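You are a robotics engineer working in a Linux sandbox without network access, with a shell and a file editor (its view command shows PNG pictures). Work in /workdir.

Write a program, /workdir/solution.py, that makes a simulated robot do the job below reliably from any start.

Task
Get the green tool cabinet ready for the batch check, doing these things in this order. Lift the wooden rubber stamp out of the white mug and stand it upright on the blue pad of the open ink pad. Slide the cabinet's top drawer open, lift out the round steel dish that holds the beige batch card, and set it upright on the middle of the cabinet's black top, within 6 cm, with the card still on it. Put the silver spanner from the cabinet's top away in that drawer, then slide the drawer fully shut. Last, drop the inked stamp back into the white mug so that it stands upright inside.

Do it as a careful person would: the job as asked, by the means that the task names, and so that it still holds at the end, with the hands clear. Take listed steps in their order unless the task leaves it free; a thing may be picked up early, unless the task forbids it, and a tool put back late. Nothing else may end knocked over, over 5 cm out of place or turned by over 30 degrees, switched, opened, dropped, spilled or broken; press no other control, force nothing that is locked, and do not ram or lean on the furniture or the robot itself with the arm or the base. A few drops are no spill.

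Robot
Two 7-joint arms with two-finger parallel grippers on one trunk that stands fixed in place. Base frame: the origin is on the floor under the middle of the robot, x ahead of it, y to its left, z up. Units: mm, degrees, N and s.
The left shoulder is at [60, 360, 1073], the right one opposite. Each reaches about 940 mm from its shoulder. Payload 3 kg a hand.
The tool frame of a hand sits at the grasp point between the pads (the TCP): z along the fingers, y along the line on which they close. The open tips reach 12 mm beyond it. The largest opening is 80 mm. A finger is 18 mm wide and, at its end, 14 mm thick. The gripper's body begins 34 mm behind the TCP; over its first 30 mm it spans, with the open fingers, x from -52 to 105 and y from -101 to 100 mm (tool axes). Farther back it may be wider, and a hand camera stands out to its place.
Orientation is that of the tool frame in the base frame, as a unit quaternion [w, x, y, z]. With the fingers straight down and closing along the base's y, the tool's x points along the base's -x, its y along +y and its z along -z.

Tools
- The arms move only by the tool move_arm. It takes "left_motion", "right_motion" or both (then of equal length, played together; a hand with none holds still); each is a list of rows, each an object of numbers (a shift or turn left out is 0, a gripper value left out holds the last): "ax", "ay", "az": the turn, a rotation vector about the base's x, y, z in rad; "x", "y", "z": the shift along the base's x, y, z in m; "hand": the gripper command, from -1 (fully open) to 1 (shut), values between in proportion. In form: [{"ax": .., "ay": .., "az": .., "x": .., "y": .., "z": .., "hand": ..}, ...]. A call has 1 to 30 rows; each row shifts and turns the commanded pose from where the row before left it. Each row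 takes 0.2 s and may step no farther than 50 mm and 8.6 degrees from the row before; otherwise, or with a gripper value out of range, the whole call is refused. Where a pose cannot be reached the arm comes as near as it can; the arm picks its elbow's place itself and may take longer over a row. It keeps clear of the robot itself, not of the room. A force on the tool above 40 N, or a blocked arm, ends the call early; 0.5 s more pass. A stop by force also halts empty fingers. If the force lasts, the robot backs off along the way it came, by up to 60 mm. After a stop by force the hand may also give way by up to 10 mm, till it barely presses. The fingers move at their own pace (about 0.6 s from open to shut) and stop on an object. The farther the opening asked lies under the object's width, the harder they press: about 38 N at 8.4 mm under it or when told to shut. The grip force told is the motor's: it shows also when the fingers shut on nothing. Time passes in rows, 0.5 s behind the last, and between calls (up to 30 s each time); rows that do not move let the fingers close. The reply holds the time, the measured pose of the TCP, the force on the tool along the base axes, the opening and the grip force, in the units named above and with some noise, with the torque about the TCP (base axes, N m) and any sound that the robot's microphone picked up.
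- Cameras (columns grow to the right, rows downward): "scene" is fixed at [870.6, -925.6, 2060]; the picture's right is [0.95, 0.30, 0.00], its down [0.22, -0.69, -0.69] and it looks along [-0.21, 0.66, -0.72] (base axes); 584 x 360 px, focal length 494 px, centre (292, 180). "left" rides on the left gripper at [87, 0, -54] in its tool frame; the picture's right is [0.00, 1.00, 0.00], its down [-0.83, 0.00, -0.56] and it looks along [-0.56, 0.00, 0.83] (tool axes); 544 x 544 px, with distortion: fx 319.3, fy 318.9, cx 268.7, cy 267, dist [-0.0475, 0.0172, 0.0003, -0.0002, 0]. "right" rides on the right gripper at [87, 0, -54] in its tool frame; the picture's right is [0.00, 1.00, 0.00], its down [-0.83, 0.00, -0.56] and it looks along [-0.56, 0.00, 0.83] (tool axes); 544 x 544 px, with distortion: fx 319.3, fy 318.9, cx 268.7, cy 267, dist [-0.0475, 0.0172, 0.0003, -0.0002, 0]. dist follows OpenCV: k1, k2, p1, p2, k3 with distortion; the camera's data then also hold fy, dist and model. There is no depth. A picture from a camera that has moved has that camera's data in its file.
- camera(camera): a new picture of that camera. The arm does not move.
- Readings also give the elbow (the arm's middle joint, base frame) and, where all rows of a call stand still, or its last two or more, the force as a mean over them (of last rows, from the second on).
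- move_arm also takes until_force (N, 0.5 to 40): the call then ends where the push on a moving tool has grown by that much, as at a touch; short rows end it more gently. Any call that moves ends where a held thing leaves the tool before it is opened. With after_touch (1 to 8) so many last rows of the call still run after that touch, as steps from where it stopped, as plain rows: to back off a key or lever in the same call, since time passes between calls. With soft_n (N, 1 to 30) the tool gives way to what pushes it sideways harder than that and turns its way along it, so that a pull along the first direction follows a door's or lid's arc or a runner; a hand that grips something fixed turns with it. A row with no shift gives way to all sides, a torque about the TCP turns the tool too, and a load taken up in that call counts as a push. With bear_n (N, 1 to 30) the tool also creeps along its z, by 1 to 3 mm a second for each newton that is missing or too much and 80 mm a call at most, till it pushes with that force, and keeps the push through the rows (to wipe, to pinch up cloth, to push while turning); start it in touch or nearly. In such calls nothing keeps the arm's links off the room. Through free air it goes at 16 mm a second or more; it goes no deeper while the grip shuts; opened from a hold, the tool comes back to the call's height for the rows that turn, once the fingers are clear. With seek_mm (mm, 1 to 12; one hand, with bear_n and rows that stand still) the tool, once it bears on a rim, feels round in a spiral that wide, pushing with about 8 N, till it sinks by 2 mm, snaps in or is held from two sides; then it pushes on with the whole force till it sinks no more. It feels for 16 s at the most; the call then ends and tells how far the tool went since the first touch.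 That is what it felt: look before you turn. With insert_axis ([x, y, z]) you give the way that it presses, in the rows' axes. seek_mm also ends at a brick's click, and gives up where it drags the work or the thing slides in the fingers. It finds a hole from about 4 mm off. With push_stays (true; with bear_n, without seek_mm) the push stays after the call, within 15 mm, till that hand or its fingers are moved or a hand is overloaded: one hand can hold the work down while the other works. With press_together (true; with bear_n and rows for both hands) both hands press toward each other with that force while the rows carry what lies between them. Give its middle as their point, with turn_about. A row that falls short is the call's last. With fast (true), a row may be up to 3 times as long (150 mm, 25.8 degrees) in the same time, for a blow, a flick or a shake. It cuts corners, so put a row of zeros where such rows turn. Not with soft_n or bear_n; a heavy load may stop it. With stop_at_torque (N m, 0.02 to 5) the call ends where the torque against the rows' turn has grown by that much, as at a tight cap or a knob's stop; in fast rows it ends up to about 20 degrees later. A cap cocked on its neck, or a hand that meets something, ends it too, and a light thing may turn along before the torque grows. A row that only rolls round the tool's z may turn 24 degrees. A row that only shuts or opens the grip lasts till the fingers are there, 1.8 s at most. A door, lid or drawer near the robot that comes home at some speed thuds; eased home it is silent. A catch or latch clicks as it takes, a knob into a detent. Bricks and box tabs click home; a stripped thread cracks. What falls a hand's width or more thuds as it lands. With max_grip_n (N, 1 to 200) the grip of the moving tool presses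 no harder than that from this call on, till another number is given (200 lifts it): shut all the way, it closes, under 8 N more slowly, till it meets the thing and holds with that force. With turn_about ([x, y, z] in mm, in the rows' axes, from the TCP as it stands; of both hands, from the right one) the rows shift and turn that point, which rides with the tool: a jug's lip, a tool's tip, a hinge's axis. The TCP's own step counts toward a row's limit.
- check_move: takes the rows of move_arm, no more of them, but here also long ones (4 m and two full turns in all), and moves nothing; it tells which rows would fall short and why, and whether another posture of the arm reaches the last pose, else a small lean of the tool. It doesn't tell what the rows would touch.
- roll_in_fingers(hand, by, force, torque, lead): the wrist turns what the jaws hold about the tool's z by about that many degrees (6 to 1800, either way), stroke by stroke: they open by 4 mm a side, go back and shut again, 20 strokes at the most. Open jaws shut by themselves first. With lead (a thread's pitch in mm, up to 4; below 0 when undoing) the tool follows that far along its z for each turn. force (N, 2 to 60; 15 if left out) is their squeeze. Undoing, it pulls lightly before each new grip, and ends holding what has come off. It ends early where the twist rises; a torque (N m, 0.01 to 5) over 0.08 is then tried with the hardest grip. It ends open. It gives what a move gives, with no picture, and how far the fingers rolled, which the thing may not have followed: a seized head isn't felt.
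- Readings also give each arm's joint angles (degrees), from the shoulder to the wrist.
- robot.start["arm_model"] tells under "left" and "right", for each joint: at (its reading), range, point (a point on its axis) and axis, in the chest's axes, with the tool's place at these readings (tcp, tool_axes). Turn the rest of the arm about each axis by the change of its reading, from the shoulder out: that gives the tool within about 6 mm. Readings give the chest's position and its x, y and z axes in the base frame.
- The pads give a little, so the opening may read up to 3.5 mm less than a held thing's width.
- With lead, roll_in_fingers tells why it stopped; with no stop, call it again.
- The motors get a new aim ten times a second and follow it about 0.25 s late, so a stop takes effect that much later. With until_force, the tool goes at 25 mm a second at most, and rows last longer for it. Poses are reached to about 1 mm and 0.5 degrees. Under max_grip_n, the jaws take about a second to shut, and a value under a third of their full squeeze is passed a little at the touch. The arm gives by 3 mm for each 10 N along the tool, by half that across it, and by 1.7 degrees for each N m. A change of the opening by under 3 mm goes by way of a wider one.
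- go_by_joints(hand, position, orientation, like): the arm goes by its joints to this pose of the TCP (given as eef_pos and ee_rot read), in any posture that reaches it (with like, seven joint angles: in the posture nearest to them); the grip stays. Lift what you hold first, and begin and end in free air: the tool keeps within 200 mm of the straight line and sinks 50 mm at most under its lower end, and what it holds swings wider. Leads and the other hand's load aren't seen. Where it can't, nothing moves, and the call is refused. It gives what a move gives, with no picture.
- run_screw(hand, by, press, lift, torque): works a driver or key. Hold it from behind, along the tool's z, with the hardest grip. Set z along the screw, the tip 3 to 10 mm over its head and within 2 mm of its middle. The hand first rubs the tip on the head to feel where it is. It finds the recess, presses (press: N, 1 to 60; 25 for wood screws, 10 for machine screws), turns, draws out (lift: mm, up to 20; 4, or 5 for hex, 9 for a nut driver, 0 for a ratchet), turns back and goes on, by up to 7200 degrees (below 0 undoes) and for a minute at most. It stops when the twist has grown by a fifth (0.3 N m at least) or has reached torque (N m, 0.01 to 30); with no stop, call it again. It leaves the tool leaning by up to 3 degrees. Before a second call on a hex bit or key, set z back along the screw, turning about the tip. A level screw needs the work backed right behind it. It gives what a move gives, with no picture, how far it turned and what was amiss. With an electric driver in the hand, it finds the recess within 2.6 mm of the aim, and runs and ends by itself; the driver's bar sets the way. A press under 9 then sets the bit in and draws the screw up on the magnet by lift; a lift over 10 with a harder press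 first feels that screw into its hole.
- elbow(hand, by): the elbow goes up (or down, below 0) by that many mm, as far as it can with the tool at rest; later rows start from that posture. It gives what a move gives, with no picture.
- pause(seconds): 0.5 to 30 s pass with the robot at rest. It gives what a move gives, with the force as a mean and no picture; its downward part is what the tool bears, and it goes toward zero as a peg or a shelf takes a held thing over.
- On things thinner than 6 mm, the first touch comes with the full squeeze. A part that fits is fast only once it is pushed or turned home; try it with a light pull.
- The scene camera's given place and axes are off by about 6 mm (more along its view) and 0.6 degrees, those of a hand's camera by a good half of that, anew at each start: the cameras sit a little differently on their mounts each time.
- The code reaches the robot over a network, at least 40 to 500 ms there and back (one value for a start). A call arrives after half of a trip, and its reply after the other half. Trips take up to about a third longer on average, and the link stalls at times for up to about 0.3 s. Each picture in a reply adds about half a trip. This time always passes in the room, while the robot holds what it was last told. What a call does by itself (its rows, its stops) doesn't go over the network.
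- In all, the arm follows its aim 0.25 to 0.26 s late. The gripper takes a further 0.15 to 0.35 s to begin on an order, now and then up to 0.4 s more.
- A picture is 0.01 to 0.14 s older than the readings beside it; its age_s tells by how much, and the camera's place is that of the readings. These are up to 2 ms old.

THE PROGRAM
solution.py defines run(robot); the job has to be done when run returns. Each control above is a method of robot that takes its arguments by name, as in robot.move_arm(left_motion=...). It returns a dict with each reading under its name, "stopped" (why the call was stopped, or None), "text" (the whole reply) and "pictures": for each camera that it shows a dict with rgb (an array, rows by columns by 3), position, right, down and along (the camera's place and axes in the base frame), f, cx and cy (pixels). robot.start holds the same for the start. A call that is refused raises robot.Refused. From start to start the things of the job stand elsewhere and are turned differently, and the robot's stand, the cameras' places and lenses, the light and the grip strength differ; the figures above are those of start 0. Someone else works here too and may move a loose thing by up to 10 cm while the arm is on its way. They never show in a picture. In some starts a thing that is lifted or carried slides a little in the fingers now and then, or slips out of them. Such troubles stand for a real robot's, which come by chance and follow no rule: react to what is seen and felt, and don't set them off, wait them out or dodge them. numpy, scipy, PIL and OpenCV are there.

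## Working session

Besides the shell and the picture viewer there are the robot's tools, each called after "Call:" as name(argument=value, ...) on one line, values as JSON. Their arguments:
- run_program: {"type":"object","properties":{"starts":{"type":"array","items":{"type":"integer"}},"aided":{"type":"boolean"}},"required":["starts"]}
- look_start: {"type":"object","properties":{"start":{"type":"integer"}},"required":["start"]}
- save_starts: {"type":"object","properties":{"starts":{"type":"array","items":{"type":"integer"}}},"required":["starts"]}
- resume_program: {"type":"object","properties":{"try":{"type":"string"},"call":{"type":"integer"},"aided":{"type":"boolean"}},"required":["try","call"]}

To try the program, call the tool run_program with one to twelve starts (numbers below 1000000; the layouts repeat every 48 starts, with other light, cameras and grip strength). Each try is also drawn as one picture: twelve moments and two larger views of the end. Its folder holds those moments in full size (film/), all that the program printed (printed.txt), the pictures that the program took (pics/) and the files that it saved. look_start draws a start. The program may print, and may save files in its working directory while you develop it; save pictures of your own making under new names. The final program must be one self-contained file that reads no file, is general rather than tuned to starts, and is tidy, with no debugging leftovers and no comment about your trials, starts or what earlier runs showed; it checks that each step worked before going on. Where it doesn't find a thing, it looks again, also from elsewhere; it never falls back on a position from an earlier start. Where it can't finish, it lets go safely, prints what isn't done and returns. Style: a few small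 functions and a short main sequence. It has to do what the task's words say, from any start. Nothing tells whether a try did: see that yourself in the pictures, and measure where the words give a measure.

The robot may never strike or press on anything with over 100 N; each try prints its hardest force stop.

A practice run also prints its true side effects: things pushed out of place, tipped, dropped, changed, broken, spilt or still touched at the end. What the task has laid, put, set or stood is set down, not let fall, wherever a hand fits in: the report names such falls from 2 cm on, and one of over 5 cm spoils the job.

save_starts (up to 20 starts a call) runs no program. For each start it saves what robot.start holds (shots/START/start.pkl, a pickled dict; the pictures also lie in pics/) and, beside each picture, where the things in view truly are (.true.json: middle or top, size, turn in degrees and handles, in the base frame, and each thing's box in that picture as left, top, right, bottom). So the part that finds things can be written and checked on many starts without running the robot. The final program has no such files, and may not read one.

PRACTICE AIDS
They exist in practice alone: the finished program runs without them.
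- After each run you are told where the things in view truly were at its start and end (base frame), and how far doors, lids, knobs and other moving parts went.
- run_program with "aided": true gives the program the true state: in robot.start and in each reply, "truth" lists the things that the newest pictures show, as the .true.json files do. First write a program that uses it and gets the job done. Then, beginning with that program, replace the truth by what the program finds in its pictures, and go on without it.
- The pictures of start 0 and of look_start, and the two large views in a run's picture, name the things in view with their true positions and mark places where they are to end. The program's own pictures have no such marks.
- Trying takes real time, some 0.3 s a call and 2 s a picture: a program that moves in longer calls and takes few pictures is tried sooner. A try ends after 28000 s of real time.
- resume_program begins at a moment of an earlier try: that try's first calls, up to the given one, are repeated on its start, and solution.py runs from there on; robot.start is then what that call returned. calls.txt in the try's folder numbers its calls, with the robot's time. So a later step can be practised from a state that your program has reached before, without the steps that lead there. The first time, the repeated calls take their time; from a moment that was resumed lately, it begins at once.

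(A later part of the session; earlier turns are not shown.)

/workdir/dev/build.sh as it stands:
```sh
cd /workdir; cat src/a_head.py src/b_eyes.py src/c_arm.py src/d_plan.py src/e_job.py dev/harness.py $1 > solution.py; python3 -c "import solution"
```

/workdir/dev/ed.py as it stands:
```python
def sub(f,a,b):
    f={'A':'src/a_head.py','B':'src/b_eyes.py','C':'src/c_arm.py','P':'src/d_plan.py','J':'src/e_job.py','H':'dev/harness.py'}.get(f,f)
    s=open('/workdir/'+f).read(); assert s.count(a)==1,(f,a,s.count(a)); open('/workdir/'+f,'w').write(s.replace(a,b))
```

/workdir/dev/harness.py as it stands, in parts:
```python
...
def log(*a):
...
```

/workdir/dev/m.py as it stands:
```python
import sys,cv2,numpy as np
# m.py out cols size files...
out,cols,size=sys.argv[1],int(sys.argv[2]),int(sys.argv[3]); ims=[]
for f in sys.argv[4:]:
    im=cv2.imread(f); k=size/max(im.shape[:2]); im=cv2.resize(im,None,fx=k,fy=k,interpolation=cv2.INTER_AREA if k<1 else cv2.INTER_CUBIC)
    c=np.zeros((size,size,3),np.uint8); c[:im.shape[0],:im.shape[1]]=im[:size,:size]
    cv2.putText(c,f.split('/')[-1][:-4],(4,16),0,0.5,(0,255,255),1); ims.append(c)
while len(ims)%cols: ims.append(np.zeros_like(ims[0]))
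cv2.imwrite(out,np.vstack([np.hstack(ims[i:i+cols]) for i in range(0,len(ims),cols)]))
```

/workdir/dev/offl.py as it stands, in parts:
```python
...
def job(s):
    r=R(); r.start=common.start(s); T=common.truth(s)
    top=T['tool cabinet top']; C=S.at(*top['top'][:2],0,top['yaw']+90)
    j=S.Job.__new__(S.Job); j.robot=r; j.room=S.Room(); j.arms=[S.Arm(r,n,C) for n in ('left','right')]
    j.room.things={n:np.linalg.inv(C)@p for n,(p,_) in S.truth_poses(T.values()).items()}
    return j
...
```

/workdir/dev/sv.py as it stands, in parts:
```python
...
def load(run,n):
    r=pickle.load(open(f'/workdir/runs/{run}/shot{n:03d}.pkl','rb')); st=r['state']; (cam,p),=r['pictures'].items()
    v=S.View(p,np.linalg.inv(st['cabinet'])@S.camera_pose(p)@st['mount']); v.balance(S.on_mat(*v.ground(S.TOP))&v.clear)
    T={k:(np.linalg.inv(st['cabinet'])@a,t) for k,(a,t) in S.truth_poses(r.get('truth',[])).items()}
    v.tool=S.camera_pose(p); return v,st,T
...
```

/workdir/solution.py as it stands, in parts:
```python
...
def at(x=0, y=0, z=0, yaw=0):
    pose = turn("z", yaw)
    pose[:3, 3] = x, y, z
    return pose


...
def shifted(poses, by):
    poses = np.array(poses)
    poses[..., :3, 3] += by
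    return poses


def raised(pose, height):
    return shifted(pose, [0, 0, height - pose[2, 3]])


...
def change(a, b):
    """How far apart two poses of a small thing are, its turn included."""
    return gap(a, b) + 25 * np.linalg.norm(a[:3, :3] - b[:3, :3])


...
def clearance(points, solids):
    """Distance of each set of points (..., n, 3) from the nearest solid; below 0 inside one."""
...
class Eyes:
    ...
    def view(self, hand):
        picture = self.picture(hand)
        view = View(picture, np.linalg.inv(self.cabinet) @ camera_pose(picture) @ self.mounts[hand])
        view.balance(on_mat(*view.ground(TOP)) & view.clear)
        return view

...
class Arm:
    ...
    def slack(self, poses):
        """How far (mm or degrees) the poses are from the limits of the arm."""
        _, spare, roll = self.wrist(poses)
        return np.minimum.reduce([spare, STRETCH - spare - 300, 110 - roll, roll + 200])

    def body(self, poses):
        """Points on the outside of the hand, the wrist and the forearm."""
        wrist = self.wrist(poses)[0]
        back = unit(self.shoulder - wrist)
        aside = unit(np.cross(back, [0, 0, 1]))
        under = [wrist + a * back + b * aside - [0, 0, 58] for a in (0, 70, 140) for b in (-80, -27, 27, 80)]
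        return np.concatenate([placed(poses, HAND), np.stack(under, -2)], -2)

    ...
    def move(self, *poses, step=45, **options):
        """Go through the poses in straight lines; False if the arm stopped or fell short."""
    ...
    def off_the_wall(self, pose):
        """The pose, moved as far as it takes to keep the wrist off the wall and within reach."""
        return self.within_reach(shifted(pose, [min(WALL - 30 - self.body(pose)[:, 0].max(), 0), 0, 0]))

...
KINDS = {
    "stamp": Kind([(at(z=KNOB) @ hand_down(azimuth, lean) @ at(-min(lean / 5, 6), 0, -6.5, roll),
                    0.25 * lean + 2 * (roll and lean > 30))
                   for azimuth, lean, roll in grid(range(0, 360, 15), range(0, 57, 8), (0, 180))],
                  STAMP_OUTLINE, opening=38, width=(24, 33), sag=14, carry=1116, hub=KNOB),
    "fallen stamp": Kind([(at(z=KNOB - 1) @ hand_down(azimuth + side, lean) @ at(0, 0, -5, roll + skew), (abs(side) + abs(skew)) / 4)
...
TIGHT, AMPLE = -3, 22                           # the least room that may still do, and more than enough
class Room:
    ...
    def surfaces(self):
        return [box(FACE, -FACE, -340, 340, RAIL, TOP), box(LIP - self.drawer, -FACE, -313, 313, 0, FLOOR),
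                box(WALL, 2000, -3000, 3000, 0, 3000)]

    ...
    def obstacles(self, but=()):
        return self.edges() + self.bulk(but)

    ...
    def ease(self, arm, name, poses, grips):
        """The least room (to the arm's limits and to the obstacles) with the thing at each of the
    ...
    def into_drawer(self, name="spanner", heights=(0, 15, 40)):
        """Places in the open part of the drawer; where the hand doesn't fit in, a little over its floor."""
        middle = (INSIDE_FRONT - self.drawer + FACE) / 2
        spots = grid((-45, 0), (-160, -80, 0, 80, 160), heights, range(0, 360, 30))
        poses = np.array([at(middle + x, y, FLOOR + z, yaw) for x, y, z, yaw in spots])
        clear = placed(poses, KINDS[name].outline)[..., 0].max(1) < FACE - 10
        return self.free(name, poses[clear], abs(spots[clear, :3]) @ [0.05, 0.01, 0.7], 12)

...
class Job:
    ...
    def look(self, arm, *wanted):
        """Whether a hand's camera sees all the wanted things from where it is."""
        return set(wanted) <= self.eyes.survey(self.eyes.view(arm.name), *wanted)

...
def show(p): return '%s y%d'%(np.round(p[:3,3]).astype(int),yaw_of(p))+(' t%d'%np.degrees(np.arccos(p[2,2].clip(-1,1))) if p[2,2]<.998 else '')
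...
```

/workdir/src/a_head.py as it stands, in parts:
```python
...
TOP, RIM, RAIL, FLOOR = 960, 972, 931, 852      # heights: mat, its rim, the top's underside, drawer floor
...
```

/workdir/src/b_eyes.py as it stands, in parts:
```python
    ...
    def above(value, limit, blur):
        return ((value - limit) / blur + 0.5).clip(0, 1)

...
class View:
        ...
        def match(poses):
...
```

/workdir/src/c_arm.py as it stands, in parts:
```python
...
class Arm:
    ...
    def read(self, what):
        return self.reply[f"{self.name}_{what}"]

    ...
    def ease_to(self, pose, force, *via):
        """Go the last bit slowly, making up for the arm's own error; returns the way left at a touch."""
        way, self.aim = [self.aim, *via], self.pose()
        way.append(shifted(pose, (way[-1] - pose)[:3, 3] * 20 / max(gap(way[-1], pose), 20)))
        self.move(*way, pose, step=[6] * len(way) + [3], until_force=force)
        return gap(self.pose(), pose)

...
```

```bash
cd /workdir; sed -n '/plan spanner -37.7/,$p' runs/022_start77/log.txt | grep -v "see dish\|see mug\|see pad\|see stamp" | sed -n '1,62p' | cut -c1-150; grep -n "passed its limit" runs/022_start77/log.txt | cut -c1-150
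```

```text
plan spanner -37.7 left True
#160 331.2 L move 1  [ -78.5  179.5 1099. ] F [ 0 -1  0] w 25.9 q [  -5  -20  -27  134  -10   66 -161]
#161 332.5 L move 3  [ -79.   180.5 1221.3] F [0 0 0] w 25.9 q [  -4  -23  -25  118  -10   83 -161]
#162 337.4 L go_b 0  [ -14.9  179.2 1220. ] F [0 0 0] w 25.9 q [-29  -1  -8  96   2  97  10]
#163 338.6 L move 3  [ -14.9  179.4 1098.3] F [-1  0 -1] w 25.9 q [-28   0  -8 113   2  80   9]
#164 camera left
   see spanner! 0.40 [-87 179 960] y0 err [-0.6 -1.5 -0. ]
#165 340.6 L move 2  [  33.9  179.7 1148.7] F [ 0  0 -1] w 25.9 q [-29   8  -9  96   3  89   8]
#166 camera left
   see spanner! 0.29 [-88 179 960] y0 err [-1.1 -2.  -0. ]
#167 342.6 L move 2  [  35.8  178.5 1221.4] F [0 0 0] w 25.9 q [-29   9  -9  83   3 100   8]
#168 345.3 L go_b 0  [-316.6  178.  1370. ] F [0 0 1] w 25.9 q [-19 -54   0 119  -4 107  25]
#169 camera left
   see spanner! 0.95 [-86 181 960] y0 err [ 0.5 -0.3 -0. ]
plan spanner -57.7 left True
plan relay spanner -34.5 left
#170 348.4 L move 1  [-316.7  178.2 1369.9] F [0 0 0] w 25.9 q [-19 -54   0 119  -4 107  25]
#171 350.9 L go_b 0  [ -86.8  180.8 1220.9] F [0 1 0] w 25.9 q [-35 -22   0 119   0  82  11]
#172 352.3 L move 3  [ -87.5  179.8 1096.9] F [0 0 0] w 25.9 q [-34 -20   0 136   0  64  11]
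#173 camera left
   see spanner! 0.83 [-86 180 960] y0 err [ 0.4 -1.5 -0. ]
#174 354.9 L move 6  [-86.8 179.8 997.5] F [ 1 -1 -1] w 25.9 q [-34 -13  -1 144   0  48  11]
#175 357.4 L move 9 4 [-86.4 179.7 972.5] F [-1  1  0] w 25.9 q [-34 -10  -1 146   0  44  12]
#176 358.7 L move 1  [-86.4 179.7 972.4] F [ 0  0 -1] w 0.0 q [-34 -10  -1 146   0  44  12]
#177 360.0 L move 1  [-86.3 179.6 972.4] F [-1  0 -1] w 24.1 q [-34 -10  -1 146   0  44  12]
#178 361.8 L move 6  [ -87.1  180.1 1098.8] F [0 0 0] w 24.1 q [-33 -20  -1 136   0  64  12]
#179 363.1 L move 3  [ -88.   181.  1220.4] F [0 0 0] w 24.1 q [-35 -22   0 120   0  82  12]
REFUSED go_by_joints it found no way there; nothing moved
#181 366.3 L move 7  [-315.5  180.6 1369.3] F [0 0 0] w 24.1 q [-32 -54   4 119   1 107  17]
#182 camera left
   see spanner! 0.91 [-97 234 960] y-1 err [ 0.6  0.5 -0. ]
plan spanner -37.7 left True
#183 370.9 L move 1  [-316.3  180.9 1369.5] F [0 1 0] w 25.9 q [-32 -55   4 119   1 107  17]
#184 373.1 L go_b 0  [ -25.6  232.4 1220. ] F [0 1 0] w 25.9 q [-40  -4  -2  99   0  96   2]
#185 374.6 L move 3  [ -24.1  231.6 1099.9] F [0 0 0] w 25.9 q [-39  -3  -3 116   0  79   2]
#186 camera left
   see spanner! 0.40 [-97 232 960] y0 err [ 0.1 -1.3 -0. ]
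#187 376.3 L move 2  [  22.2  231.2 1149.1] F [0 0 1] w 25.9 q [-39   4  -3  99   1  88   2]
#188 camera left
   see spanner! 0.29 [-98 232 960] y0 err [-0.4 -1.8 -0. ]
#189 378.1 L move 2  [  22.8  231.4 1220.5] F [-1  0  0] w 25.9 q [-39   5  -4  88   1  99   2]
REFUSED go_by_joints it found no way there; nothing moved
#191 380.9 L move 9  [-324.9  234.7 1371. ] F [0 0 0] w 25.9 q [-40 -58   2 120   1 109   6]
#192 camera left
   see spanner! 0.95 [-97 234 960] y-1 err [ 0.9  0.1 -0. ]
plan spanner -57.7 left True
plan relay spanner -34.5 left
#193 383.9 L move 1  [-325.4  234.6 1371.5] F [ 0  0 -1] w 25.9 q [-40 -58   2 120   1 110   6]
#194 385.7 L go_b 0  [ -96.1  233.7 1219.8] F [1 1 0] w 25.9 q [-41 -24   0 122   0  83   3]
#195 387.1 L move 3  [ -96.7  233.5 1095.8] F [0 0 0] w 25.9 q [-40 -23  -1 139   0  64   4]
#196 camera left
   see spanner! 0.83 [-97 232 960] y0 err [ 0.9 -1.  -0. ]
#197 389.7 L move 6  [-96.1 233.7 997.7] F [-1  0  0] w 25.9 q [-40 -16  -2 148   0  48   4]
#198 392.5 L move 9 4 [-97.  231.8 972.4] F [1 1 0] w 25.9 q [-39 -13  -2 149   0  44   4] stopped in row 9 (left hand): touch
#199 393.8 L move 1  [-97.1 231.8 972.4] F [0 0 0] w 12.7 q [-39 -13  -2 149   0  44   4]
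#200 396.1 L move 8  [ -97.3  233.2 1083.7] F [ 0  1 -1] w 12.6 q [-39 -22  -2 140  -1  63   4]
#201 camera left
#202 397.8 L move 2  [ -91.3  180.3 1082.8] F [0 0 0] w 12.6 q [-36 -20   2 138   1  62  10]
#203 camera left
#204 399.6 L move 2  [ -91.5  179.9 1083.1] F [ 1  0 -1] w 12.6 q [-36 -20   2 138   1  62  10]
#205 405.7 L move 26 3 [-88.7 179.5 972.4] F [0 1 0] w 12.6 q [-36 -10   2 146   0  44  12] stopped in row 24 (left hand): touch
early -0.5187247374715476
524:#350 641.4 L move 1  [-91.1 179.2 972.5] F [0 0 1] w 12.7 q [-33 -11  -1 147   0  44  12] stopped in row 1 (left hand): the force on the tool pass
```

```bash
cd /workdir; cat > /tmp/e2.py <<'E'
import sys; sys.path.insert(0,'dev')
from ed import sub
sub('J','''        """Whether a thing shows from a pose of the hand, or else from a little farther off."""
        return any(arm.move(pose) and self.look(arm, name)
                   for pose in (view, arm.off_the_wall(shifted(view, [0, 0, 60]) @ at(-50))))
''','''        """Whether a thing shows from a pose of the hand, or else from farther off."""
        farther = shifted(view, (self.room.things[name] - view @ at(z=220))[:3, 3])
        farther = arm.off_the_wall(raised(farther, max(farther[2, 3], view[2, 3] + 20)))
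        return any(arm.move(pose) and self.look(arm, name) for pose in (view, farther))
''')
sub('P','width=(6, 16), sag=22','width=(6, 19), sag=22')
sub('P','''        return poses, costs + (AMPLE - 5 - onward).clip(0)
''','''        return poses, costs + (AMPLE - 5 - onward).clip(0) + [100 * (change(pose, self.things[name]) < 25) for pose in poses]
''')
E
python3 /tmp/e2.py; sh dev/build.sh; cat > /tmp/d29.py <<'E'
import sys; sys.path.insert(0,'/workdir/dev')
from offl import *
from solution import *
j=job(29); room=j.room; room.things['dish']=at(z=960); room.things['stamp']=room.things['pad'].copy()
K=KINDS['spanner']
for out in (168,178,186):
  room.drawer=out
  poses,costs=room.into_drawer()
  for arm in j.arms:
    e=room.ease(arm,'spanner',poses,K.grips); w=e-costs[:,None]-K.costs
    for h in (852,867,892):
        m=np.where((poses[:,2,3]==h)[:,None],w,-999); i,k=np.unravel_index(m.argmax(),m.shape); t=poses[i]@K.grips[k]
        print(out,arm.name,h,'w %.0f ease %.1f'%(m.max(),e[i,k]),S.show(poses[i]),t[:3,3],t[:3,2],'slack %.0f'%arm.slack(t),'body %.1f'%clearance(arm.body(t),room.obstacles(['spanner'])+room.surfaces()))
E
python3 /tmp/d29.py
```

```text
168 left 852 w -138 ease -134.8 [-349  -80  852] y89 [-349.  -80.  865.] [ 0.  0. -1.] slack -5 body -21.0
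168 left 867 w -148 ease -134.5 [-349  -80  867] y89 [-349.  -80.  880.] [ 0.  0. -1.] slack -4 body -14.0
168 left 892 w -38 ease 5.6 [-304  -80  892] y59 [-328.  -121.6  906.6] [ 0.1  0.2 -1. ] slack 71 body 5.6
168 right 852 w -135 ease -134.2 [-304   80  852] y89 [-304.   80.  865.] [ 0.  0. -1.] slack -4 body -26.0
168 right 867 w -146 ease -134.2 [-304   80  867] y89 [-304.   80.  880.] [ 0.  0. -1.] slack -4 body -14.0
168 right 892 w -37 ease 5.6 [-304    0  892] y119 [-328.    41.6  906.6] [ 0.1 -0.2 -1. ] slack 51 body 5.6
178 left 852 w -138 ease -136.7 [-309 -160  852] y89 [-309. -160.  865.] [ 0.  0. -1.] slack -7 body -21.0
178 left 867 w -149 ease -136.7 [-309 -160  867] y89 [-309. -160.  880.] [ 0.  0. -1.] slack -7 body -14.0
178 left 892 w -27 ease 5.0 [-354 -160  892] y89 [-354. -160.  905.] [ 0.  0. -1.] slack 68 body 11.0
178 right 852 w -135 ease -134.4 [-309   80  852] y89 [-309.   80.  865.] [ 0.  0. -1.] slack -4 body -21.0
178 right 867 w -146 ease -134.4 [-309   80  867] y89 [-309.   80.  880.] [ 0.  0. -1.] slack -4 body -14.0
178 right 892 w -25 ease 5.0 [-354    0  892] y89 [-354.    0.  905.] [ 0.  0. -1.] slack 86 body 11.0
186 left 852 w -138 ease -136.2 [-313 -160  852] y89 [-313. -160.  865.] [ 0.  0. -1.] slack -6 body -17.0
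186 left 867 w -148 ease -136.2 [-313 -160  867] y89 [-313. -160.  880.] [ 0.  0. -1.] slack -6 body -14.0
186 left 892 w -23 ease 9.0 [-358 -160  892] y89 [-358. -160.  905.] [ 0.  0. -1.] slack 67 body 11.0
186 right 852 w -135 ease -134.5 [-313   80  852] y89 [-313.   80.  865.] [ 0.  0. -1.] slack -4 body -17.0
186 right 867 w -146 ease -134.5 [-313   80  867] y89 [-313.   80.  880.] [ 0.  0. -1.] slack -4 body -14.0
186 right 892 w -21 ease 9.0 [-358    0  892] y89 [-358.    0.  905.] [ 0.  0. -1.] slack 90 body 11.0
```

```bash
cd /workdir; cat > /tmp/e3.py <<'E'
import sys; sys.path.insert(0,'dev')
from ed import sub
sub('J','''        if arm.move(above, raised(above, min(above[2, 3], goal[2, 3] + 110)), step=25):
            early = arm.ease_to(shifted(goal, [0, 0, -12]), 3, near) - 12
''','''        beyond = 2 if FLOOR + 5 < (goal @ np.linalg.inv(grip))[2, 3] < RAIL else 12
        if arm.move(above, raised(above, min(above[2, 3], goal[2, 3] + 110)), step=25):
            early = arm.ease_to(shifted(goal, [0, 0, -beyond]), 3, near) - beyond
''')
E
python3 /tmp/e3.py; sh dev/build.sh; rm -rf runs/01[3-8]_*; df -h . | tail -1
```

```text
/dev/vda        252G  4.1G   78G   5% /
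```

Call:
run_program(starts=[77,125,48,49,50,51,52,53,54,55,56,57], aided=true)

```text
start 77: the program ran to its end; ended at 365 s after 183 calls; force stops 0; side effects: none; picture: runs/023_start77/film.png
truly, at the start (base frame, mm): rubber stamp middle [686.0, 375.0, 1003.0], turned 45.0 degrees; ink pad top [623.0, 750.0, 974.0], turned 74.0 degrees; top tool cabinet drawer middle [544.0, 473.0, 872.0], slid to 0.0 (shut 0.0, open 375.0); tool cabinet top top [614.0, 543.0, 960.0], turned -45.0 degrees; spanner middle [550.0, 365.0, 964.0], turned 115.0 degrees; enamel mug middle [696.0, 385.0, 1000.0], turned 45.0 degrees
truly, at the end (base frame, mm): rubber stamp middle [685.0, 376.0, 1003.0], turned 45.0 degrees; ink pad top [624.0, 750.0, 974.0], turned 74.0 degrees; top tool cabinet drawer middle [544.0, 473.0, 872.0], slid to -0.0 (shut 0.0, open 375.0); steel parts dish middle [613.0, 549.0, 977.0], turned -15.0 degrees; tool cabinet top top [614.0, 543.0, 960.0], turned -45.0 degrees; enamel mug middle [697.0, 387.0, 1000.0], turned 45.0 degrees; batch card middle [613.0, 549.0, 974.0], turned -15.0 degrees; ink pad middle [589.0, 760.0, 968.0], turned 74.0 degrees
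truly, parts that move: top tool cabinet drawer slides from 0 (shut) to 375 (open) mm: 0 at the start, 0 to 181 on the way, -0 at the end; second tool cabinet drawer slides from 0 (shut) to 375 (open) mm: 0 at the start, 0 to 0 on the way, 0 at the end; third tool cabinet drawer slides from 0 (shut) to 375 (open) mm: 0 at the start, 0 to 0 on the way, 0 at the end; fourth tool cabinet drawer slides from 0 (shut) to 375 (open) mm: 0 at the start, 0 to 0 on the way, 0 at the end

start 125: the program ran to its end; ended at 400 s after 161 calls; force stops 0; side effects: none; picture: runs/023_start125/film.png
truly, at the start (base frame, mm): rubber stamp middle [686.0, 375.0, 1003.0], turned 45.0 degrees; ink pad top [623.0, 750.0, 974.0], turned 74.0 degrees; top tool cabinet drawer middle [544.0, 473.0, 872.0], slid to 0.0 (shut 0.0, open 375.0); tool cabinet top top [614.0, 543.0, 960.0], turned -45.0 degrees; spanner middle [550.0, 365.0, 964.0], turned 115.0 degrees; enamel mug middle [696.0, 385.0, 1000.0], turned 45.0 degrees
truly, at the end (base frame, mm): rubber stamp middle [625.0, 750.0, 1013.0], turned 74.0 degrees; ink pad top [624.0, 750.0, 974.0], turned 74.0 degrees; top tool cabinet drawer middle [422.0, 352.0, 872.0], slid to 172.0 (shut 0.0, open 375.0); steel parts dish middle [616.0, 543.0, 977.0], turned -11.0 degrees; tool cabinet top top [614.0, 543.0, 960.0], turned -45.0 degrees; spanner middle [549.0, 420.0, 972.0], turned 108.0 degrees; enamel mug middle [699.0, 382.0, 1000.0], turned 47.0 degrees; batch card middle [616.0, 543.0, 974.0], turned -11.0 degrees; ink pad middle [589.0, 760.0, 968.0], turned 74.0 degrees
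truly, parts that move: top tool cabinet drawer slides from 0 (shut) to 375 (open) mm: 0 at the start, 0 to 178.7 on the way, 172 at the end; second tool cabinet drawer slides from 0 (shut) to 375 (open) mm: 0 at the start, 0 to 0 on the way, 0 at the end; third tool cabinet drawer slides from 0 (shut) to 375 (open) mm: 0 at the start, 0 to 0 on the way, 0 at the end; fourth tool cabinet drawer slides from 0 (shut) to 375 (open) mm: 0 at the start, 0 to 0 on the way, 0 at the end
Stopped: I can't find the spanner. Not done: put the spanner in the drawer; shut the drawer; put the stamp back in the mug

start 48: the program ran to its end; ended at 370 s after 163 calls; force stops 0; side effects: none; picture: runs/023_start48/film.png
truly, at the start (base frame, mm): rubber stamp middle [875.0, -45.0, 1003.0], turned 45.0 degrees; ink pad top [627.0, 349.0, 974.0], turned -160.0 degrees; top tool cabinet drawer middle [685.0, 49.0, 872.0], slid to 0.0 (shut 0.0, open 375.0); tool cabinet top top [755.0, 119.0, 960.0], turned -45.0 degrees; spanner middle [742.0, -94.0, 964.0], turned -62.0 degrees; enamel mug middle [885.0, -34.0, 1000.0], turned 45.0 degrees
truly, at the end (base frame, mm): rubber stamp middle [876.0, -42.0, 1003.0], turned -31.0 degrees; ink pad top [627.0, 349.0, 974.0], turned -159.0 degrees; top tool cabinet drawer middle [685.0, 49.0, 872.0], slid to -0.0 (shut 0.0, open 375.0); steel parts dish middle [756.0, 119.0, 977.0], turned -77.0 degrees; tool cabinet top top [755.0, 119.0, 960.0], turned -45.0 degrees; enamel mug middle [885.0, -30.0, 1000.0], turned 46.0 degrees
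truly, parts that move: top tool cabinet drawer slides from 0 (shut) to 375 (open) mm: 0 at the start, 0 to 368 on the way, -0 at the end; second tool cabinet drawer slides from 0 (shut) to 375 (open) mm: 0 at the start, 0 to 0 on the way, 0 at the end; third tool cabinet drawer slides from 0 (shut) to 375 (open) mm: 0 at the start, 0 to 0 on the way, 0 at the end; fourth tool cabinet drawer slides from 0 (shut) to 375 (open) mm: 0 at the start, 0 to 0 on the way, 0 at the end

start 49: the program ran to its end; ended at 358 s after 159 calls; force stops 0; side effects: none; picture: runs/023_start49/film.png
truly, at the start (base frame, mm): rubber stamp middle [790.0, -300.0, 1003.0], turned 0.0 degrees; ink pad top [916.0, 38.0, 974.0], turned -76.0 degrees; top tool cabinet drawer middle [719.0, -100.0, 872.0], slid to 0.0 (shut 0.0, open 375.0); tool cabinet top top [818.0, -100.0, 960.0], turned -90.0 degrees; spanner middle [723.0, 41.0, 964.0], turned -11.0 degrees; enamel mug middle [805.0, -300.0, 1000.0], turned 0.0 degrees
truly, at the end (base frame, mm): rubber stamp middle [792.0, -301.0, 1003.0], turned 0.0 degrees; ink pad top [916.0, 38.0, 974.0], turned -76.0 degrees; top tool cabinet drawer middle [719.0, -100.0, 872.0], slid to -0.0 (shut 0.0, open 375.0); steel parts dish middle [819.0, -95.0, 977.0], turned 40.0 degrees; tool cabinet top top [818.0, -100.0, 960.0], turned -90.0 degrees; enamel mug middle [806.0, -302.0, 1000.0], turned 0.0 degrees
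truly, parts that move: top tool cabinet drawer slides from 0 (shut) to 375 (open) mm: 0 at the start, 0 to 364.1 on the way, -0 at the end; second tool cabinet drawer slides from 0 (shut) to 375 (open) mm: 0 at the start, 0 to 0 on the way, 0 at the end; third tool cabinet drawer slides from 0 (shut) to 375 (open) mm: 0 at the start, 0 to 0 on the way, 0 at the end; fourth tool cabinet drawer slides from 0 (shut) to 375 (open) mm: 0 at the start, 0 to 0 on the way, 0 at the end

start 50: the program ran to its end; ended at 419 s after 203 calls; force stops 0; side effects: none; picture: runs/023_start50/film.png
truly, at the start (base frame, mm): rubber stamp middle [761.0, -200.0, 1003.0], turned 0.0 degrees; ink pad top [918.0, 220.0, 974.0], turned 60.0 degrees; top tool cabinet drawer middle [769.0, 0.0, 872.0], slid to 0.0 (shut 0.0, open 375.0); tool cabinet top top [868.0, 0.0, 960.0], turned -90.0 degrees; spanner middle [711.0, 13.0, 964.0], turned 127.0 degrees; enamel mug middle [776.0, -200.0, 1000.0], turned 0.0 degrees
truly, at the end (base frame, mm): rubber stamp middle [758.0, -202.0, 1003.0], turned 105.0 degrees; ink pad top [918.0, 219.0, 974.0], turned 60.0 degrees; top tool cabinet drawer middle [769.0, 0.0, 872.0], slid to -0.0 (shut 0.0, open 375.0); steel parts dish middle [871.0, 1.0, 977.0], turned 22.0 degrees; tool cabinet top top [868.0, 0.0, 960.0], turned -90.0 degrees; enamel mug middle [773.0, -202.0, 1000.0], turned 0.0 degrees; rubber mallet middle [420.0, -778.0, 929.0], turned 85.0 degrees
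truly, parts that move: top tool cabinet drawer slides from 0 (shut) to 375 (open) mm: 0 at the start, 0 to 364.4 on the way, -0 at the end; second tool cabinet drawer slides from 0 (shut) to 375 (open) mm: 0 at the start, 0 to 0 on the way, 0 at the end; third tool cabinet drawer slides from 0 (shut) to 375 (open) mm: 0 at the start, 0 to 0 on the way, 0 at the end; fourth tool cabinet drawer slides from 0 (shut) to 375 (open) mm: 0 at the start, 0 to 0 on the way, 0 at the end

start 51: the program ran to its end; ended at 284 s after 122 calls; force stops 0; side effects: none; picture: runs/023_start51/film.png
truly, at the start (base frame, mm): rubber stamp middle [808.0, -300.0, 1003.0], turned 0.0 degrees; ink pad top [717.0, 37.0, 974.0], turned 66.0 degrees; top tool cabinet drawer middle [719.0, -100.0, 872.0], slid to 0.0 (shut 0.0, open 375.0); tool cabinet top top [818.0, -100.0, 960.0], turned -90.0 degrees; spanner middle [723.0, -145.0, 964.0], turned 83.0 degrees; enamel mug middle [823.0, -300.0, 1000.0], turned 0.0 degrees; ink pad middle [684.0, 52.0, 968.0], turned 66.0 degrees
truly, at the end (base frame, mm): rubber stamp middle [808.0, -300.0, 1003.0], turned 0.0 degrees; ink pad top [717.0, 38.0, 974.0], turned 66.0 degrees; top tool cabinet drawer middle [719.0, -100.0, 872.0], slid to -0.0 (shut 0.0, open 375.0); steel parts dish middle [816.0, -101.0, 977.0], turned -119.0 degrees; tool cabinet top top [818.0, -100.0, 960.0], turned -90.0 degrees; spanner middle [781.0, -101.0, 856.0], turned 1.0 degrees; enamel mug middle [823.0, -301.0, 1000.0], turned 0.0 degrees
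truly, parts that move: top tool cabinet drawer slides from 0 (shut) to 375 (open) mm: 0 at the start, 0 to 364.5 on the way, -0 at the end; second tool cabinet drawer slides from 0 (shut) to 375 (open) mm: 0 at the start, 0 to 0 on the way, 0 at the end; third tool cabinet drawer slides from 0 (shut) to 375 (open) mm: 0 at the start, 0 to 0 on the way, 0 at the end; fourth tool cabinet drawer slides from 0 (shut) to 375 (open) mm: 0 at the start, 0 to 0 on the way, 0 at the end

start 52: the program ran to its end; ended at 277 s after 121 calls; force stops 0; side effects: none; picture: runs/023_start52/film.png
truly, at the start (base frame, mm): rubber stamp middle [703.0, -200.0, 1003.0], turned 0.0 degrees; ink pad top [846.0, 178.0, 974.0], turned 126.0 degrees; top tool cabinet drawer middle [719.0, 0.0, 872.0], slid to 0.0 (shut 0.0, open 375.0); tool cabinet top top [818.0, 0.0, 960.0], turned -90.0 degrees; spanner middle [687.0, -97.0, 964.0], turned -6.0 degrees; enamel mug middle [718.0, -200.0, 1000.0], turned 0.0 degrees
truly, at the end (base frame, mm): rubber stamp middle [702.0, -199.0, 1003.0], turned -75.0 degrees; ink pad top [846.0, 178.0, 974.0], turned 126.0 degrees; top tool cabinet drawer middle [719.0, 0.0, 872.0], slid to -0.0 (shut 0.0, open 375.0); steel parts dish middle [816.0, 4.0, 977.0], turned 40.0 degrees; tool cabinet top top [818.0, 0.0, 960.0], turned -90.0 degrees; enamel mug middle [718.0, -200.0, 1000.0], turned 0.0 degrees
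truly, parts that move: top tool cabinet drawer slides from 0 (shut) to 375 (open) mm: 0 at the start, 0 to 366.3 on the way, -0 at the end; second tool cabinet drawer slides from 0 (shut) to 375 (open) mm: 0 at the start, 0 to 0 on the way, 0 at the end; third tool cabinet drawer slides from 0 (shut) to 375 (open) mm: 0 at the start, 0 to 0 on the way, 0 at the end; fourth tool cabinet drawer slides from 0 (shut) to 375 (open) mm: 0 at the start, 0 to 0 on the way, 0 at the end

start 53: the program ran to its end; ended at 358 s after 165 calls; force stops 0; side effects: none; picture: runs/023_start53/film.png
truly, at the start (base frame, mm): rubber stamp middle [786.0, -200.0, 1003.0], turned 0.0 degrees; ink pad top [811.0, 241.0, 974.0], turned -180.0 degrees; top tool cabinet drawer middle [719.0, 0.0, 872.0], slid to 0.0 (shut 0.0, open 375.0); tool cabinet top top [818.0, 0.0, 960.0], turned -90.0 degrees; spanner middle [656.0, -120.0, 964.0], turned -101.0 degrees; enamel mug middle [801.0, -200.0, 1000.0], turned 0.0 degrees; ink pad middle [811.0, 205.0, 968.0], turned -180.0 degrees
truly, at the end (base frame, mm): rubber stamp middle [785.0, -198.0, 1003.0], turned 0.0 degrees; ink pad top [811.0, 241.0, 974.0], turned -180.0 degrees; top tool cabinet drawer middle [719.0, 0.0, 872.0], slid to -0.0 (shut 0.0, open 375.0); steel parts dish middle [817.0, 0.0, 977.0], turned 175.0 degrees; tool cabinet top top [818.0, 0.0, 960.0], turned -90.0 degrees; enamel mug middle [799.0, -198.0, 1000.0], turned 0.0 degrees
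truly, parts that move: top tool cabinet drawer slides from 0 (shut) to 375 (open) mm: 0 at the start, 0 to 362.7 on the way, -0 at the end; second tool cabinet drawer slides from 0 (shut) to 375 (open) mm: 0 at the start, 0 to 0 on the way, 0 at the end; third tool cabinet drawer slides from 0 (shut) to 375 (open) mm: 0 at the start, 0 to 0 on the way, 0 at the end; fourth tool cabinet drawer slides from 0 (shut) to 375 (open) mm: 0 at the start, 0 to 0 on the way, 0 at the end

start 54: the program ran to its end; ended at 283 s after 120 calls; force stops 0; side effects: none; picture: runs/023_start54/film.png
truly, at the start (base frame, mm): rubber stamp middle [800.0, -250.0, 1003.0], turned 0.0 degrees; ink pad top [726.0, 115.0, 974.0], turned -111.0 degrees; top tool cabinet drawer middle [719.0, -50.0, 872.0], slid to 0.0 (shut 0.0, open 375.0); tool cabinet top top [818.0, -50.0, 960.0], turned -90.0 degrees; spanner middle [642.0, -77.0, 964.0], turned -110.0 degrees; enamel mug middle [815.0, -250.0, 1000.0], turned 0.0 degrees
truly, at the end (base frame, mm): rubber stamp middle [800.0, -250.0, 1003.0], turned -1.0 degrees; top tool cabinet drawer middle [719.0, -50.0, 872.0], slid to -0.0 (shut 0.0, open 375.0); steel parts dish middle [817.0, -50.0, 977.0], turned -165.0 degrees; tool cabinet top top [818.0, -50.0, 960.0], turned -90.0 degrees; spanner middle [780.0, -50.0, 856.0], turned 1.0 degrees; enamel mug middle [815.0, -250.0, 1000.0], turned 0.0 degrees
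truly, parts that move: top tool cabinet drawer slides from 0 (shut) to 375 (open) mm: 0 at the start, 0 to 363.9 on the way, -0 at the end; second tool cabinet drawer slides from 0 (shut) to 375 (open) mm: 0 at the start, 0 to 0 on the way, 0 at the end; third tool cabinet drawer slides from 0 (shut) to 375 (open) mm: 0 at the start, 0 to 0 on the way, 0 at the end; fourth tool cabinet drawer slides from 0 (shut) to 375 (open) mm: 0 at the start, 0 to 0 on the way, 0 at the end

start 55: the program ran to its end; ended at 394 s after 194 calls; force stops 1, the hardest at 40 N; side effects: none; picture: runs/023_start55/film.png
truly, at the start (base frame, mm): rubber stamp middle [850.0, -68.0, 1003.0], turned 0.0 degrees; ink pad top [880.0, 235.0, 974.0], turned -24.0 degrees; top tool cabinet drawer middle [819.0, 50.0, 872.0], slid to 0.0 (shut 0.0, open 375.0); tool cabinet top top [918.0, 50.0, 960.0], turned -90.0 degrees; spanner middle [748.0, 164.0, 964.0], turned 78.0 degrees; enamel mug middle [865.0, -68.0, 1000.0], turned 0.0 degrees; ink pad middle [895.0, 268.0, 968.0], turned -24.0 degrees
truly, at the end (base frame, mm): rubber stamp middle [854.0, -72.0, 1003.0], turned -77.0 degrees; ink pad top [880.0, 235.0, 974.0], turned -24.0 degrees; top tool cabinet drawer middle [819.0, 50.0, 872.0], slid to -0.0 (shut 0.0, open 375.0); steel parts dish middle [921.0, 46.0, 977.0], turned 3.0 degrees; tool cabinet top top [918.0, 50.0, 960.0], turned -90.0 degrees; enamel mug middle [866.0, -71.0, 1000.0], turned -2.0 degrees; rubber mallet middle [470.0, -728.0, 929.0], turned 85.0 degrees
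truly, parts that move: top tool cabinet drawer slides from 0 (shut) to 375 (open) mm: 0 at the start, 0 to 362.3 on the way, -0 at the end; second tool cabinet drawer slides from 0 (shut) to 375 (open) mm: 0 at the start, 0 to 0 on the way, 0 at the end; third tool cabinet drawer slides from 0 (shut) to 375 (open) mm: 0 at the start, 0 to 0 on the way, 0 at the end; fourth tool cabinet drawer slides from 0 (shut) to 375 (open) mm: 0 at the start, 0 to 0 on the way, 0 at the end

start 56: the program ran to its end; ended at 304 s after 145 calls; force stops 0; side effects: none; picture: runs/023_start56/film.png
truly, at the start (base frame, mm): rubber stamp middle [750.0, -278.0, 1003.0], turned 0.0 degrees; ink pad top [716.0, 117.0, 974.0], turned 90.0 degrees; top tool cabinet drawer middle [719.0, -50.0, 872.0], slid to 0.0 (shut 0.0, open 375.0); tool cabinet top top [818.0, -50.0, 960.0], turned -90.0 degrees; spanner middle [625.0, -89.0, 964.0], turned 87.0 degrees; enamel mug middle [765.0, -278.0, 1000.0], turned 0.0 degrees; ink pad middle [680.0, 117.0, 968.0], turned 90.0 degrees
truly, at the end (base frame, mm): rubber stamp middle [754.0, -280.0, 1003.0], turned 1.0 degrees; ink pad top [716.0, 117.0, 974.0], turned 90.0 degrees; top tool cabinet drawer middle [719.0, -50.0, 872.0], slid to -0.0 (shut 0.0, open 375.0); steel parts dish middle [817.0, -53.0, 977.0], turned -15.0 degrees; tool cabinet top top [818.0, -50.0, 960.0], turned -90.0 degrees; spanner middle [781.0, -51.0, 856.0], turned 1.0 degrees; enamel mug middle [767.0, -278.0, 1000.0], turned 0.0 degrees
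truly, parts that move: top tool cabinet drawer slides from 0 (shut) to 375 (open) mm: 0 at the start, 0 to 365 on the way, -0 at the end; second tool cabinet drawer slides from 0 (shut) to 375 (open) mm: 0 at the start, 0 to 0 on the way, 0 at the end; third tool cabinet drawer slides from 0 (shut) to 375 (open) mm: 0 at the start, 0 to 0 on the way, 0 at the end; fourth tool cabinet drawer slides from 0 (shut) to 375 (open) mm: 0 at the start, 0 to 0 on the way, 0 at the end

start 57: the program ran to its end; ended at 319 s after 158 calls; force stops 0; side effects: none; picture: runs/023_start57/film.png
truly, at the start (base frame, mm): rubber stamp middle [850.0, -192.0, 1003.0], turned 0.0 degrees; ink pad top [831.0, 191.0, 974.0], turned 88.0 degrees; top tool cabinet drawer middle [819.0, 50.0, 872.0], slid to 0.0 (shut 0.0, open 375.0); tool cabinet top top [918.0, 50.0, 960.0], turned -90.0 degrees; spanner middle [738.0, -10.0, 964.0], turned 70.0 degrees; enamel mug middle [865.0, -192.0, 1000.0], turned 0.0 degrees
truly, at the end (base frame, mm): rubber stamp middle [848.0, -194.0, 1003.0], turned 164.0 degrees; ink pad top [831.0, 191.0, 974.0], turned 88.0 degrees; top tool cabinet drawer middle [819.0, 50.0, 872.0], slid to -0.0 (shut 0.0, open 375.0); steel parts dish middle [875.0, 47.0, 977.0], turned -120.0 degrees; tool cabinet top top [918.0, 50.0, 960.0], turned -90.0 degrees; enamel mug middle [865.0, -193.0, 1000.0], turned 0.0 degrees; rubber mallet middle [470.0, -728.0, 929.0], turned 85.0 degrees
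truly, parts that move: top tool cabinet drawer slides from 0 (shut) to 375 (open) mm: 0 at the start, 0 to 365.9 on the way, -0 at the end; second tool cabinet drawer slides from 0 (shut) to 375 (open) mm: 0 at the start, 0 to 0 on the way, 0 at the end; third tool cabinet drawer slides from 0 (shut) to 375 (open) mm: 0 at the start, 0 to 0 on the way, 0 at the end; fourth tool cabinet drawer slides from 0 (shut) to 375 (open) mm: 0 at the start, 0 to 0 on the way, 0 at the end
```

```bash
cd /workdir; sed -n '/plan spanner/,$p' runs/023_start125/log.txt | grep -v "see dish\|see mug\|see pad\|see stamp" | cut -c1-170 | head -44; grep -B4 -A2 "passed its limit" runs/023_start55/log.txt | cut -c1-170; ls runs/023_start125/pics | tail -20 | tr '\n' ' '
```

```text
plan spanner -41.2 left True
#90 222.2 L move 1  [ -27.7   82.1 1113.8] F [-1  0  0] w 25.5 q [  42  -34  -63  133  -31   45 -137]
#91 223.9 L move 3  [ -29.8   82.4 1219.3] F [0 0 0] w 25.5 q [  41  -36  -54  122  -27   60 -137]
#92 230.5 L go_b 0  [-144.8  -13.4 1219.8] F [0 0 0] w 25.5 q [-34 -19  18 117  18  80  95]
#93 232.1 L move 3  [-146.4  -13.5 1099. ] F [0 0 0] w 25.5 q [-33 -17  19 133  19  63  91]
#94 camera left
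   see spanner! 0.51 [-169  -78  960] y69 err [ 2.9 -0.1 -0. ]
#95 235.9 L move 7  [-152.1  -33.5  998.3] F [1 1 1] w 25.5 q [-31  -8  22 140  20  46  92]
#96 238.8 L move 9 4 [-152.6  -32.1  975.3] F [ 1  0 -1] w 25.5 q [-30  -6  22 141  20  43  90]
#97 240.4 L move 1  [-152.5  -32.   975.3] F [-1  0  0] w 17.3 q [-30  -6  22 141  20  43  90]
#98 242.9 L move 8  [-151.9  -31.1 1055.9] F [ 0 -1  0] w 0.1 q [-34 -14  23 136  21  56  92] stopped in row 8 (left hand): the held thing left the tool; the commanded po
      off [  0.4   1.5 -28.7] lean 12
#99 244.3 L move 1  [-151.7  -31.1 1055. ] F [0 0 0] w 24.1 q [-34 -14  23 136  21  56  92]
#100 245.7 L move 2  [-152.5  -30.6 1099.9] F [0 0 1] w 24.1 q [-34 -17  22 132  20  63  92]
#101 247.4 L move 3  [-152.1  -30.3 1218.5] F [-1  0  0] w 24.1 q [-34 -19  19 117  18  80  96]
#102 250.3 L go_b 0  [-399.7  -79.9 1370.4] F [1 0 1] w 24.1 q [ 27 -29   2 103  -7 103  72]
#103 camera left
   see spanner! 0.88 [-168  -78  960] y69 err [ 3.  -2.2 -0. ]
plan spanner -41.2 left True
#104 255.4 L move 1  [-399.5  -80.4 1370.2] F [0 0 0] w 26.0 q [ 27 -29   2 103  -7 103  72]
#105 258.4 L go_b 0  [-143.2  -10.  1219.2] F [ 0  0 -1] w 26.0 q [-36 -19  18 117  18  81  94]
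#106 260.1 L move 3  [-144.1  -11.1 1099.6] F [0 0 1] w 26.0 q [-34 -17  20 132  20  63  91]
#107 camera left
   see spanner! 0.51 [-169  -75  960] y69 err [ 2.7  0.8 -0. ]
#108 263.9 L move 7  [-152.1  -29.9  998.6] F [-1  0  0] w 26.0 q [-32  -9  22 140  21  47  91]
#109 266.8 L move 9 4 [-151.2  -30.1  974.5] F [1 0 0] w 26.0 q [-32  -6  23 142  21  43  90]
#110 268.2 L move 1  [-151.1  -30.   974.6] F [1 1 0] w 17.1 q [-32  -6  23 142  21  43  90]
#111 271.2 L move 8  [-152.2  -29.4 1086.6] F [0 0 0] w 0.3 q [-34 -16  23 133  21  61  92] stopped in row 8 (left hand): the held thing left the tool; the commanded pose
#112 272.7 L move 1  [-152.1  -29.3 1086.4] F [0 0 0] w 24.0 q [-34 -16  23 133  20  61  92]
#113 273.9 L move 1  [-152.7  -29.2 1098.3] F [-1  0 -1] w 24.0 q [-34 -17  22 132  20  63  92]
#114 275.5 L move 3  [-153.9  -30.1 1220.1] F [0 0 0] w 24.0 q [-34 -19  20 117  18  80  96]
#115 278.4 L go_b 0  [-398.7  -77.7 1369.7] F [0 1 1] w 24.0 q [ 27 -29   2 104  -7 103  72]
#116 camera left
   see spanner! 0.32 [-127  -41  960] y61 err [ 6.4 -2.7  4. ] WRONG true [-134  -38  956] y63 tilt 90
#117 283.4 L go_b 0  [ -71.   101.2 1349.9] F [0 0 0] w 24.0 q [-25  -9   0  87   0 102   0]
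#118 287.3 R go_b 0  [-456.   -92.4 1369.9] F [ 0 -1  0] w 0.2 q [66  5 -5 71 -2 91 12]
#119 camera right
   see spanner! 0.27 [-116  -32  960] y63 err [17.8  5.8  4. ] WRONG true [-134  -38  956] y63 tilt 90
#120 293.2 R go_b 0  [-866.5 -695.4 1349.7] F [1 0 1] w 0.2 q [-23  -9  -2  87   0 102   0]
REFUSED go_by_joints it found no way there; nothing moved
#122 298.6 L move 10  [-299.8 -264.4 1368.3] F [0 0 0] w 24.0 q [ 35  23 -17  41  -1 121 118]
#123 camera left
   see spanner! 0.35 [-141  -52  960] y66 err [ -6.8 -14.4   4. ] WRONG true [-134  -38  956] y63 tilt 90
#124 303.7 L go_b 0  [-229.9 -200.7 1370. ] F [0 0 0] w 24.0 q [ 29   4 -14  70  -6 102  58]
#121 camera left
   see spanner! 0.93 [-361   16  852] y11 err [ 3.2 -1.2 -0. ]
#122 246.7 L move 10  [-360.4   17.3  889.9] F [0 0 0] w 26.0 q [ 25  20   6 121  -3  39  44]
#123 249.1 L move 9 4 [-360.3   14.6  864.5] F [-1  0  1] w 26.0 q [ 26  23   5 120  -3  36  45]
#124 250.2 L move 1  [-360.4   14.7  864.7] F [0 0 0] w 20.5 q [ 26  23   5 120  -4  37  45] stopped in row 1 (left hand): the force on the tool passed its limit at 40 N 
#125 251.0 L move 1  [-360.2   14.7  865.7] F [1 0 0] w 20.5 q [ 26  23   5 120  -3  37  45]
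#126 252.2 L move 1  [-360.3   14.7  865.6] F [-1  0  1] w 12.5 q [ 26  23   5 120  -3  37  45]
165_left.json 165_left.png 167_left.json 167_left.png 170_right.json 170_right.png 174_left.json 174_left.png 176_left.json 176_left.png 179_right.json 179_right.png 185_left.json 185_left.png 187_left.json 187_left.png 193_left.json 193_left.png 196_right.json 196_right.png 
```

```bash
cd /workdir; python3 dev/m.py /tmp/m.png 3 420 runs/023_start125/pics/{094,107,116}_left.png; grep -h -A0 spanner runs/0*/log.txt >/dev/null; python3 - <<'E'
import glob,re
# spanner grips: width, then outcome
for d in sorted(glob.glob('/workdir/runs/0[12]*')):
    L=open(d+'/log.txt').read().split('\n'); on=False; out=[]
    for i,l in enumerate(L):
        if l.startswith('plan '): on='spanner' in l
        m=re.match(r'#\d+ \S+ . move 1 .* w (\S+)',l)
        if on and m and 6<float(m[1])<20 and 'passed' not in l:
            lost=any('left the tool' in x for x in L[i+1:i+5]); out.append(m[1]+'!'*lost)
    print(d[-11:],*out,end=' | ')
E
```

```text
/019_start1 12.4 | 019_start10 12.1 | 019_start15 12.6 | 019_start16 12.6 | 019_start17 12.5 | 019_start19 12.4 | 019_start20 12.6 | 019_start21 12.8 12.5 | 019_start22 13.7 | 019_start26 16.8 12.1 | 019_start27 12.3 | /019_start9 12.8 | 020_start17 12.5! 12.6 | 020_start27 12.2 | 020_start28 13.2 | 020_start31 14.8! 11.5 | 020_start32 12.4 | 020_start33 12.7 | 020_start34 12.4 | 020_start35 12.5 | 020_start36 12.7 | 020_start38 12.0 | 020_start39 11.9 | 020_start40 12.6 | /021_start0 11.7 | 021_start24 12.4 | 021_start25 12.8 | 021_start29 13.0 12.9 12.4 12.6 12.4 13.9 | 021_start37 14.5 | /021_start4 11.8 | 021_start42 14.2 | 021_start43 11.8 | 021_start44 12.7 12.6 | 021_start45 11.9 | 021_start46 12.4 | 021_start47 | 022_start11 12.7 | 22_start143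 12.1 | 022_start29 13.7 | 022_start40 12.7 | 022_start47 12.0 | 022_start58 12.1 | 022_start77 16.9 13.2 12.7 12.7! 12.5 17.0 12.9! 12.5 12.6 12.7 12.7! 12.4! 12.7 | 022_start78 12.6 12.4! 12.7 | 022_start88 12.3 | 022_start95 11.9 | 23_start125 17.3! 17.1! | 023_start48 11.6 | 023_start49 12.7 | 023_start50 12.7 12.4 | 023_start51 12.0 | 023_start52 11.7 | 023_start53 12.5 | 023_start54 12.5 | 023_start55 12.5 12.5 | 023_start56 12.6 12.6 | 023_start57 12.7 | 023_start77 16.7! 13.1 17.0! 11.8 | [ WARN:0@0.008] global loadsave.cpp:275 findDecoder imread_('runs/023_start125/pics/094_left.png'): can't open/read file: check file path/integrity
Traceback (most recent call last):
  File "/workdir/dev/m.py", line 5, in <module>
    im=cv2.imread(f); k=size/max(im.shape[:2]); im=cv2.resize(im,None,fx=k,fy=k,interpolation=cv2.INTER_AREA if k<1 else cv2.INTER_CUBIC)
                                 ^^^^^^^^
AttributeError: 'NoneType' object has no attribute 'shape'
```

View /tmp/m.png

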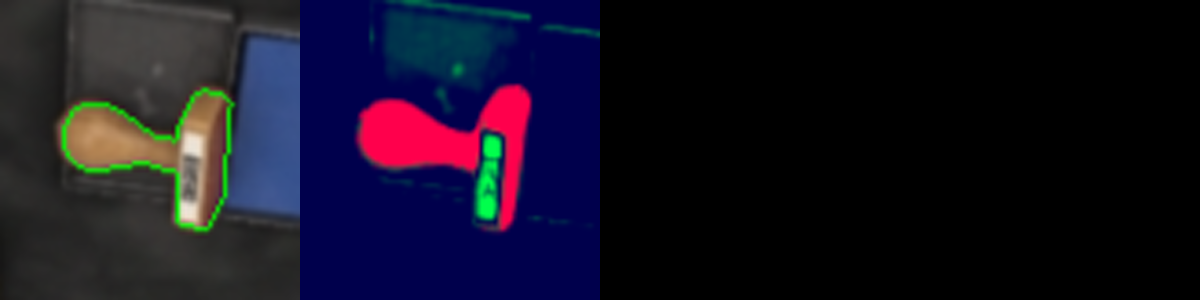

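```bash
cd /workdir; python3 - <<'E'
import pickle,cv2,numpy as np
ims=[pickle.load(open('runs/023_start125/shot%03d.pkl'%n,'rb'))['pictures']['left']['rgb'] for n in (107,116)]
a=ims[0][0:400,60:460]; b=cv2.resize(ims[1][100:300,170:370],None,fx=2,fy=2,interpolation=cv2.INTER_CUBIC)
cv2.imwrite('/tmp/m.png',np.hstack([a,b])[...,::-1])
E
```

```text
(no output)
```

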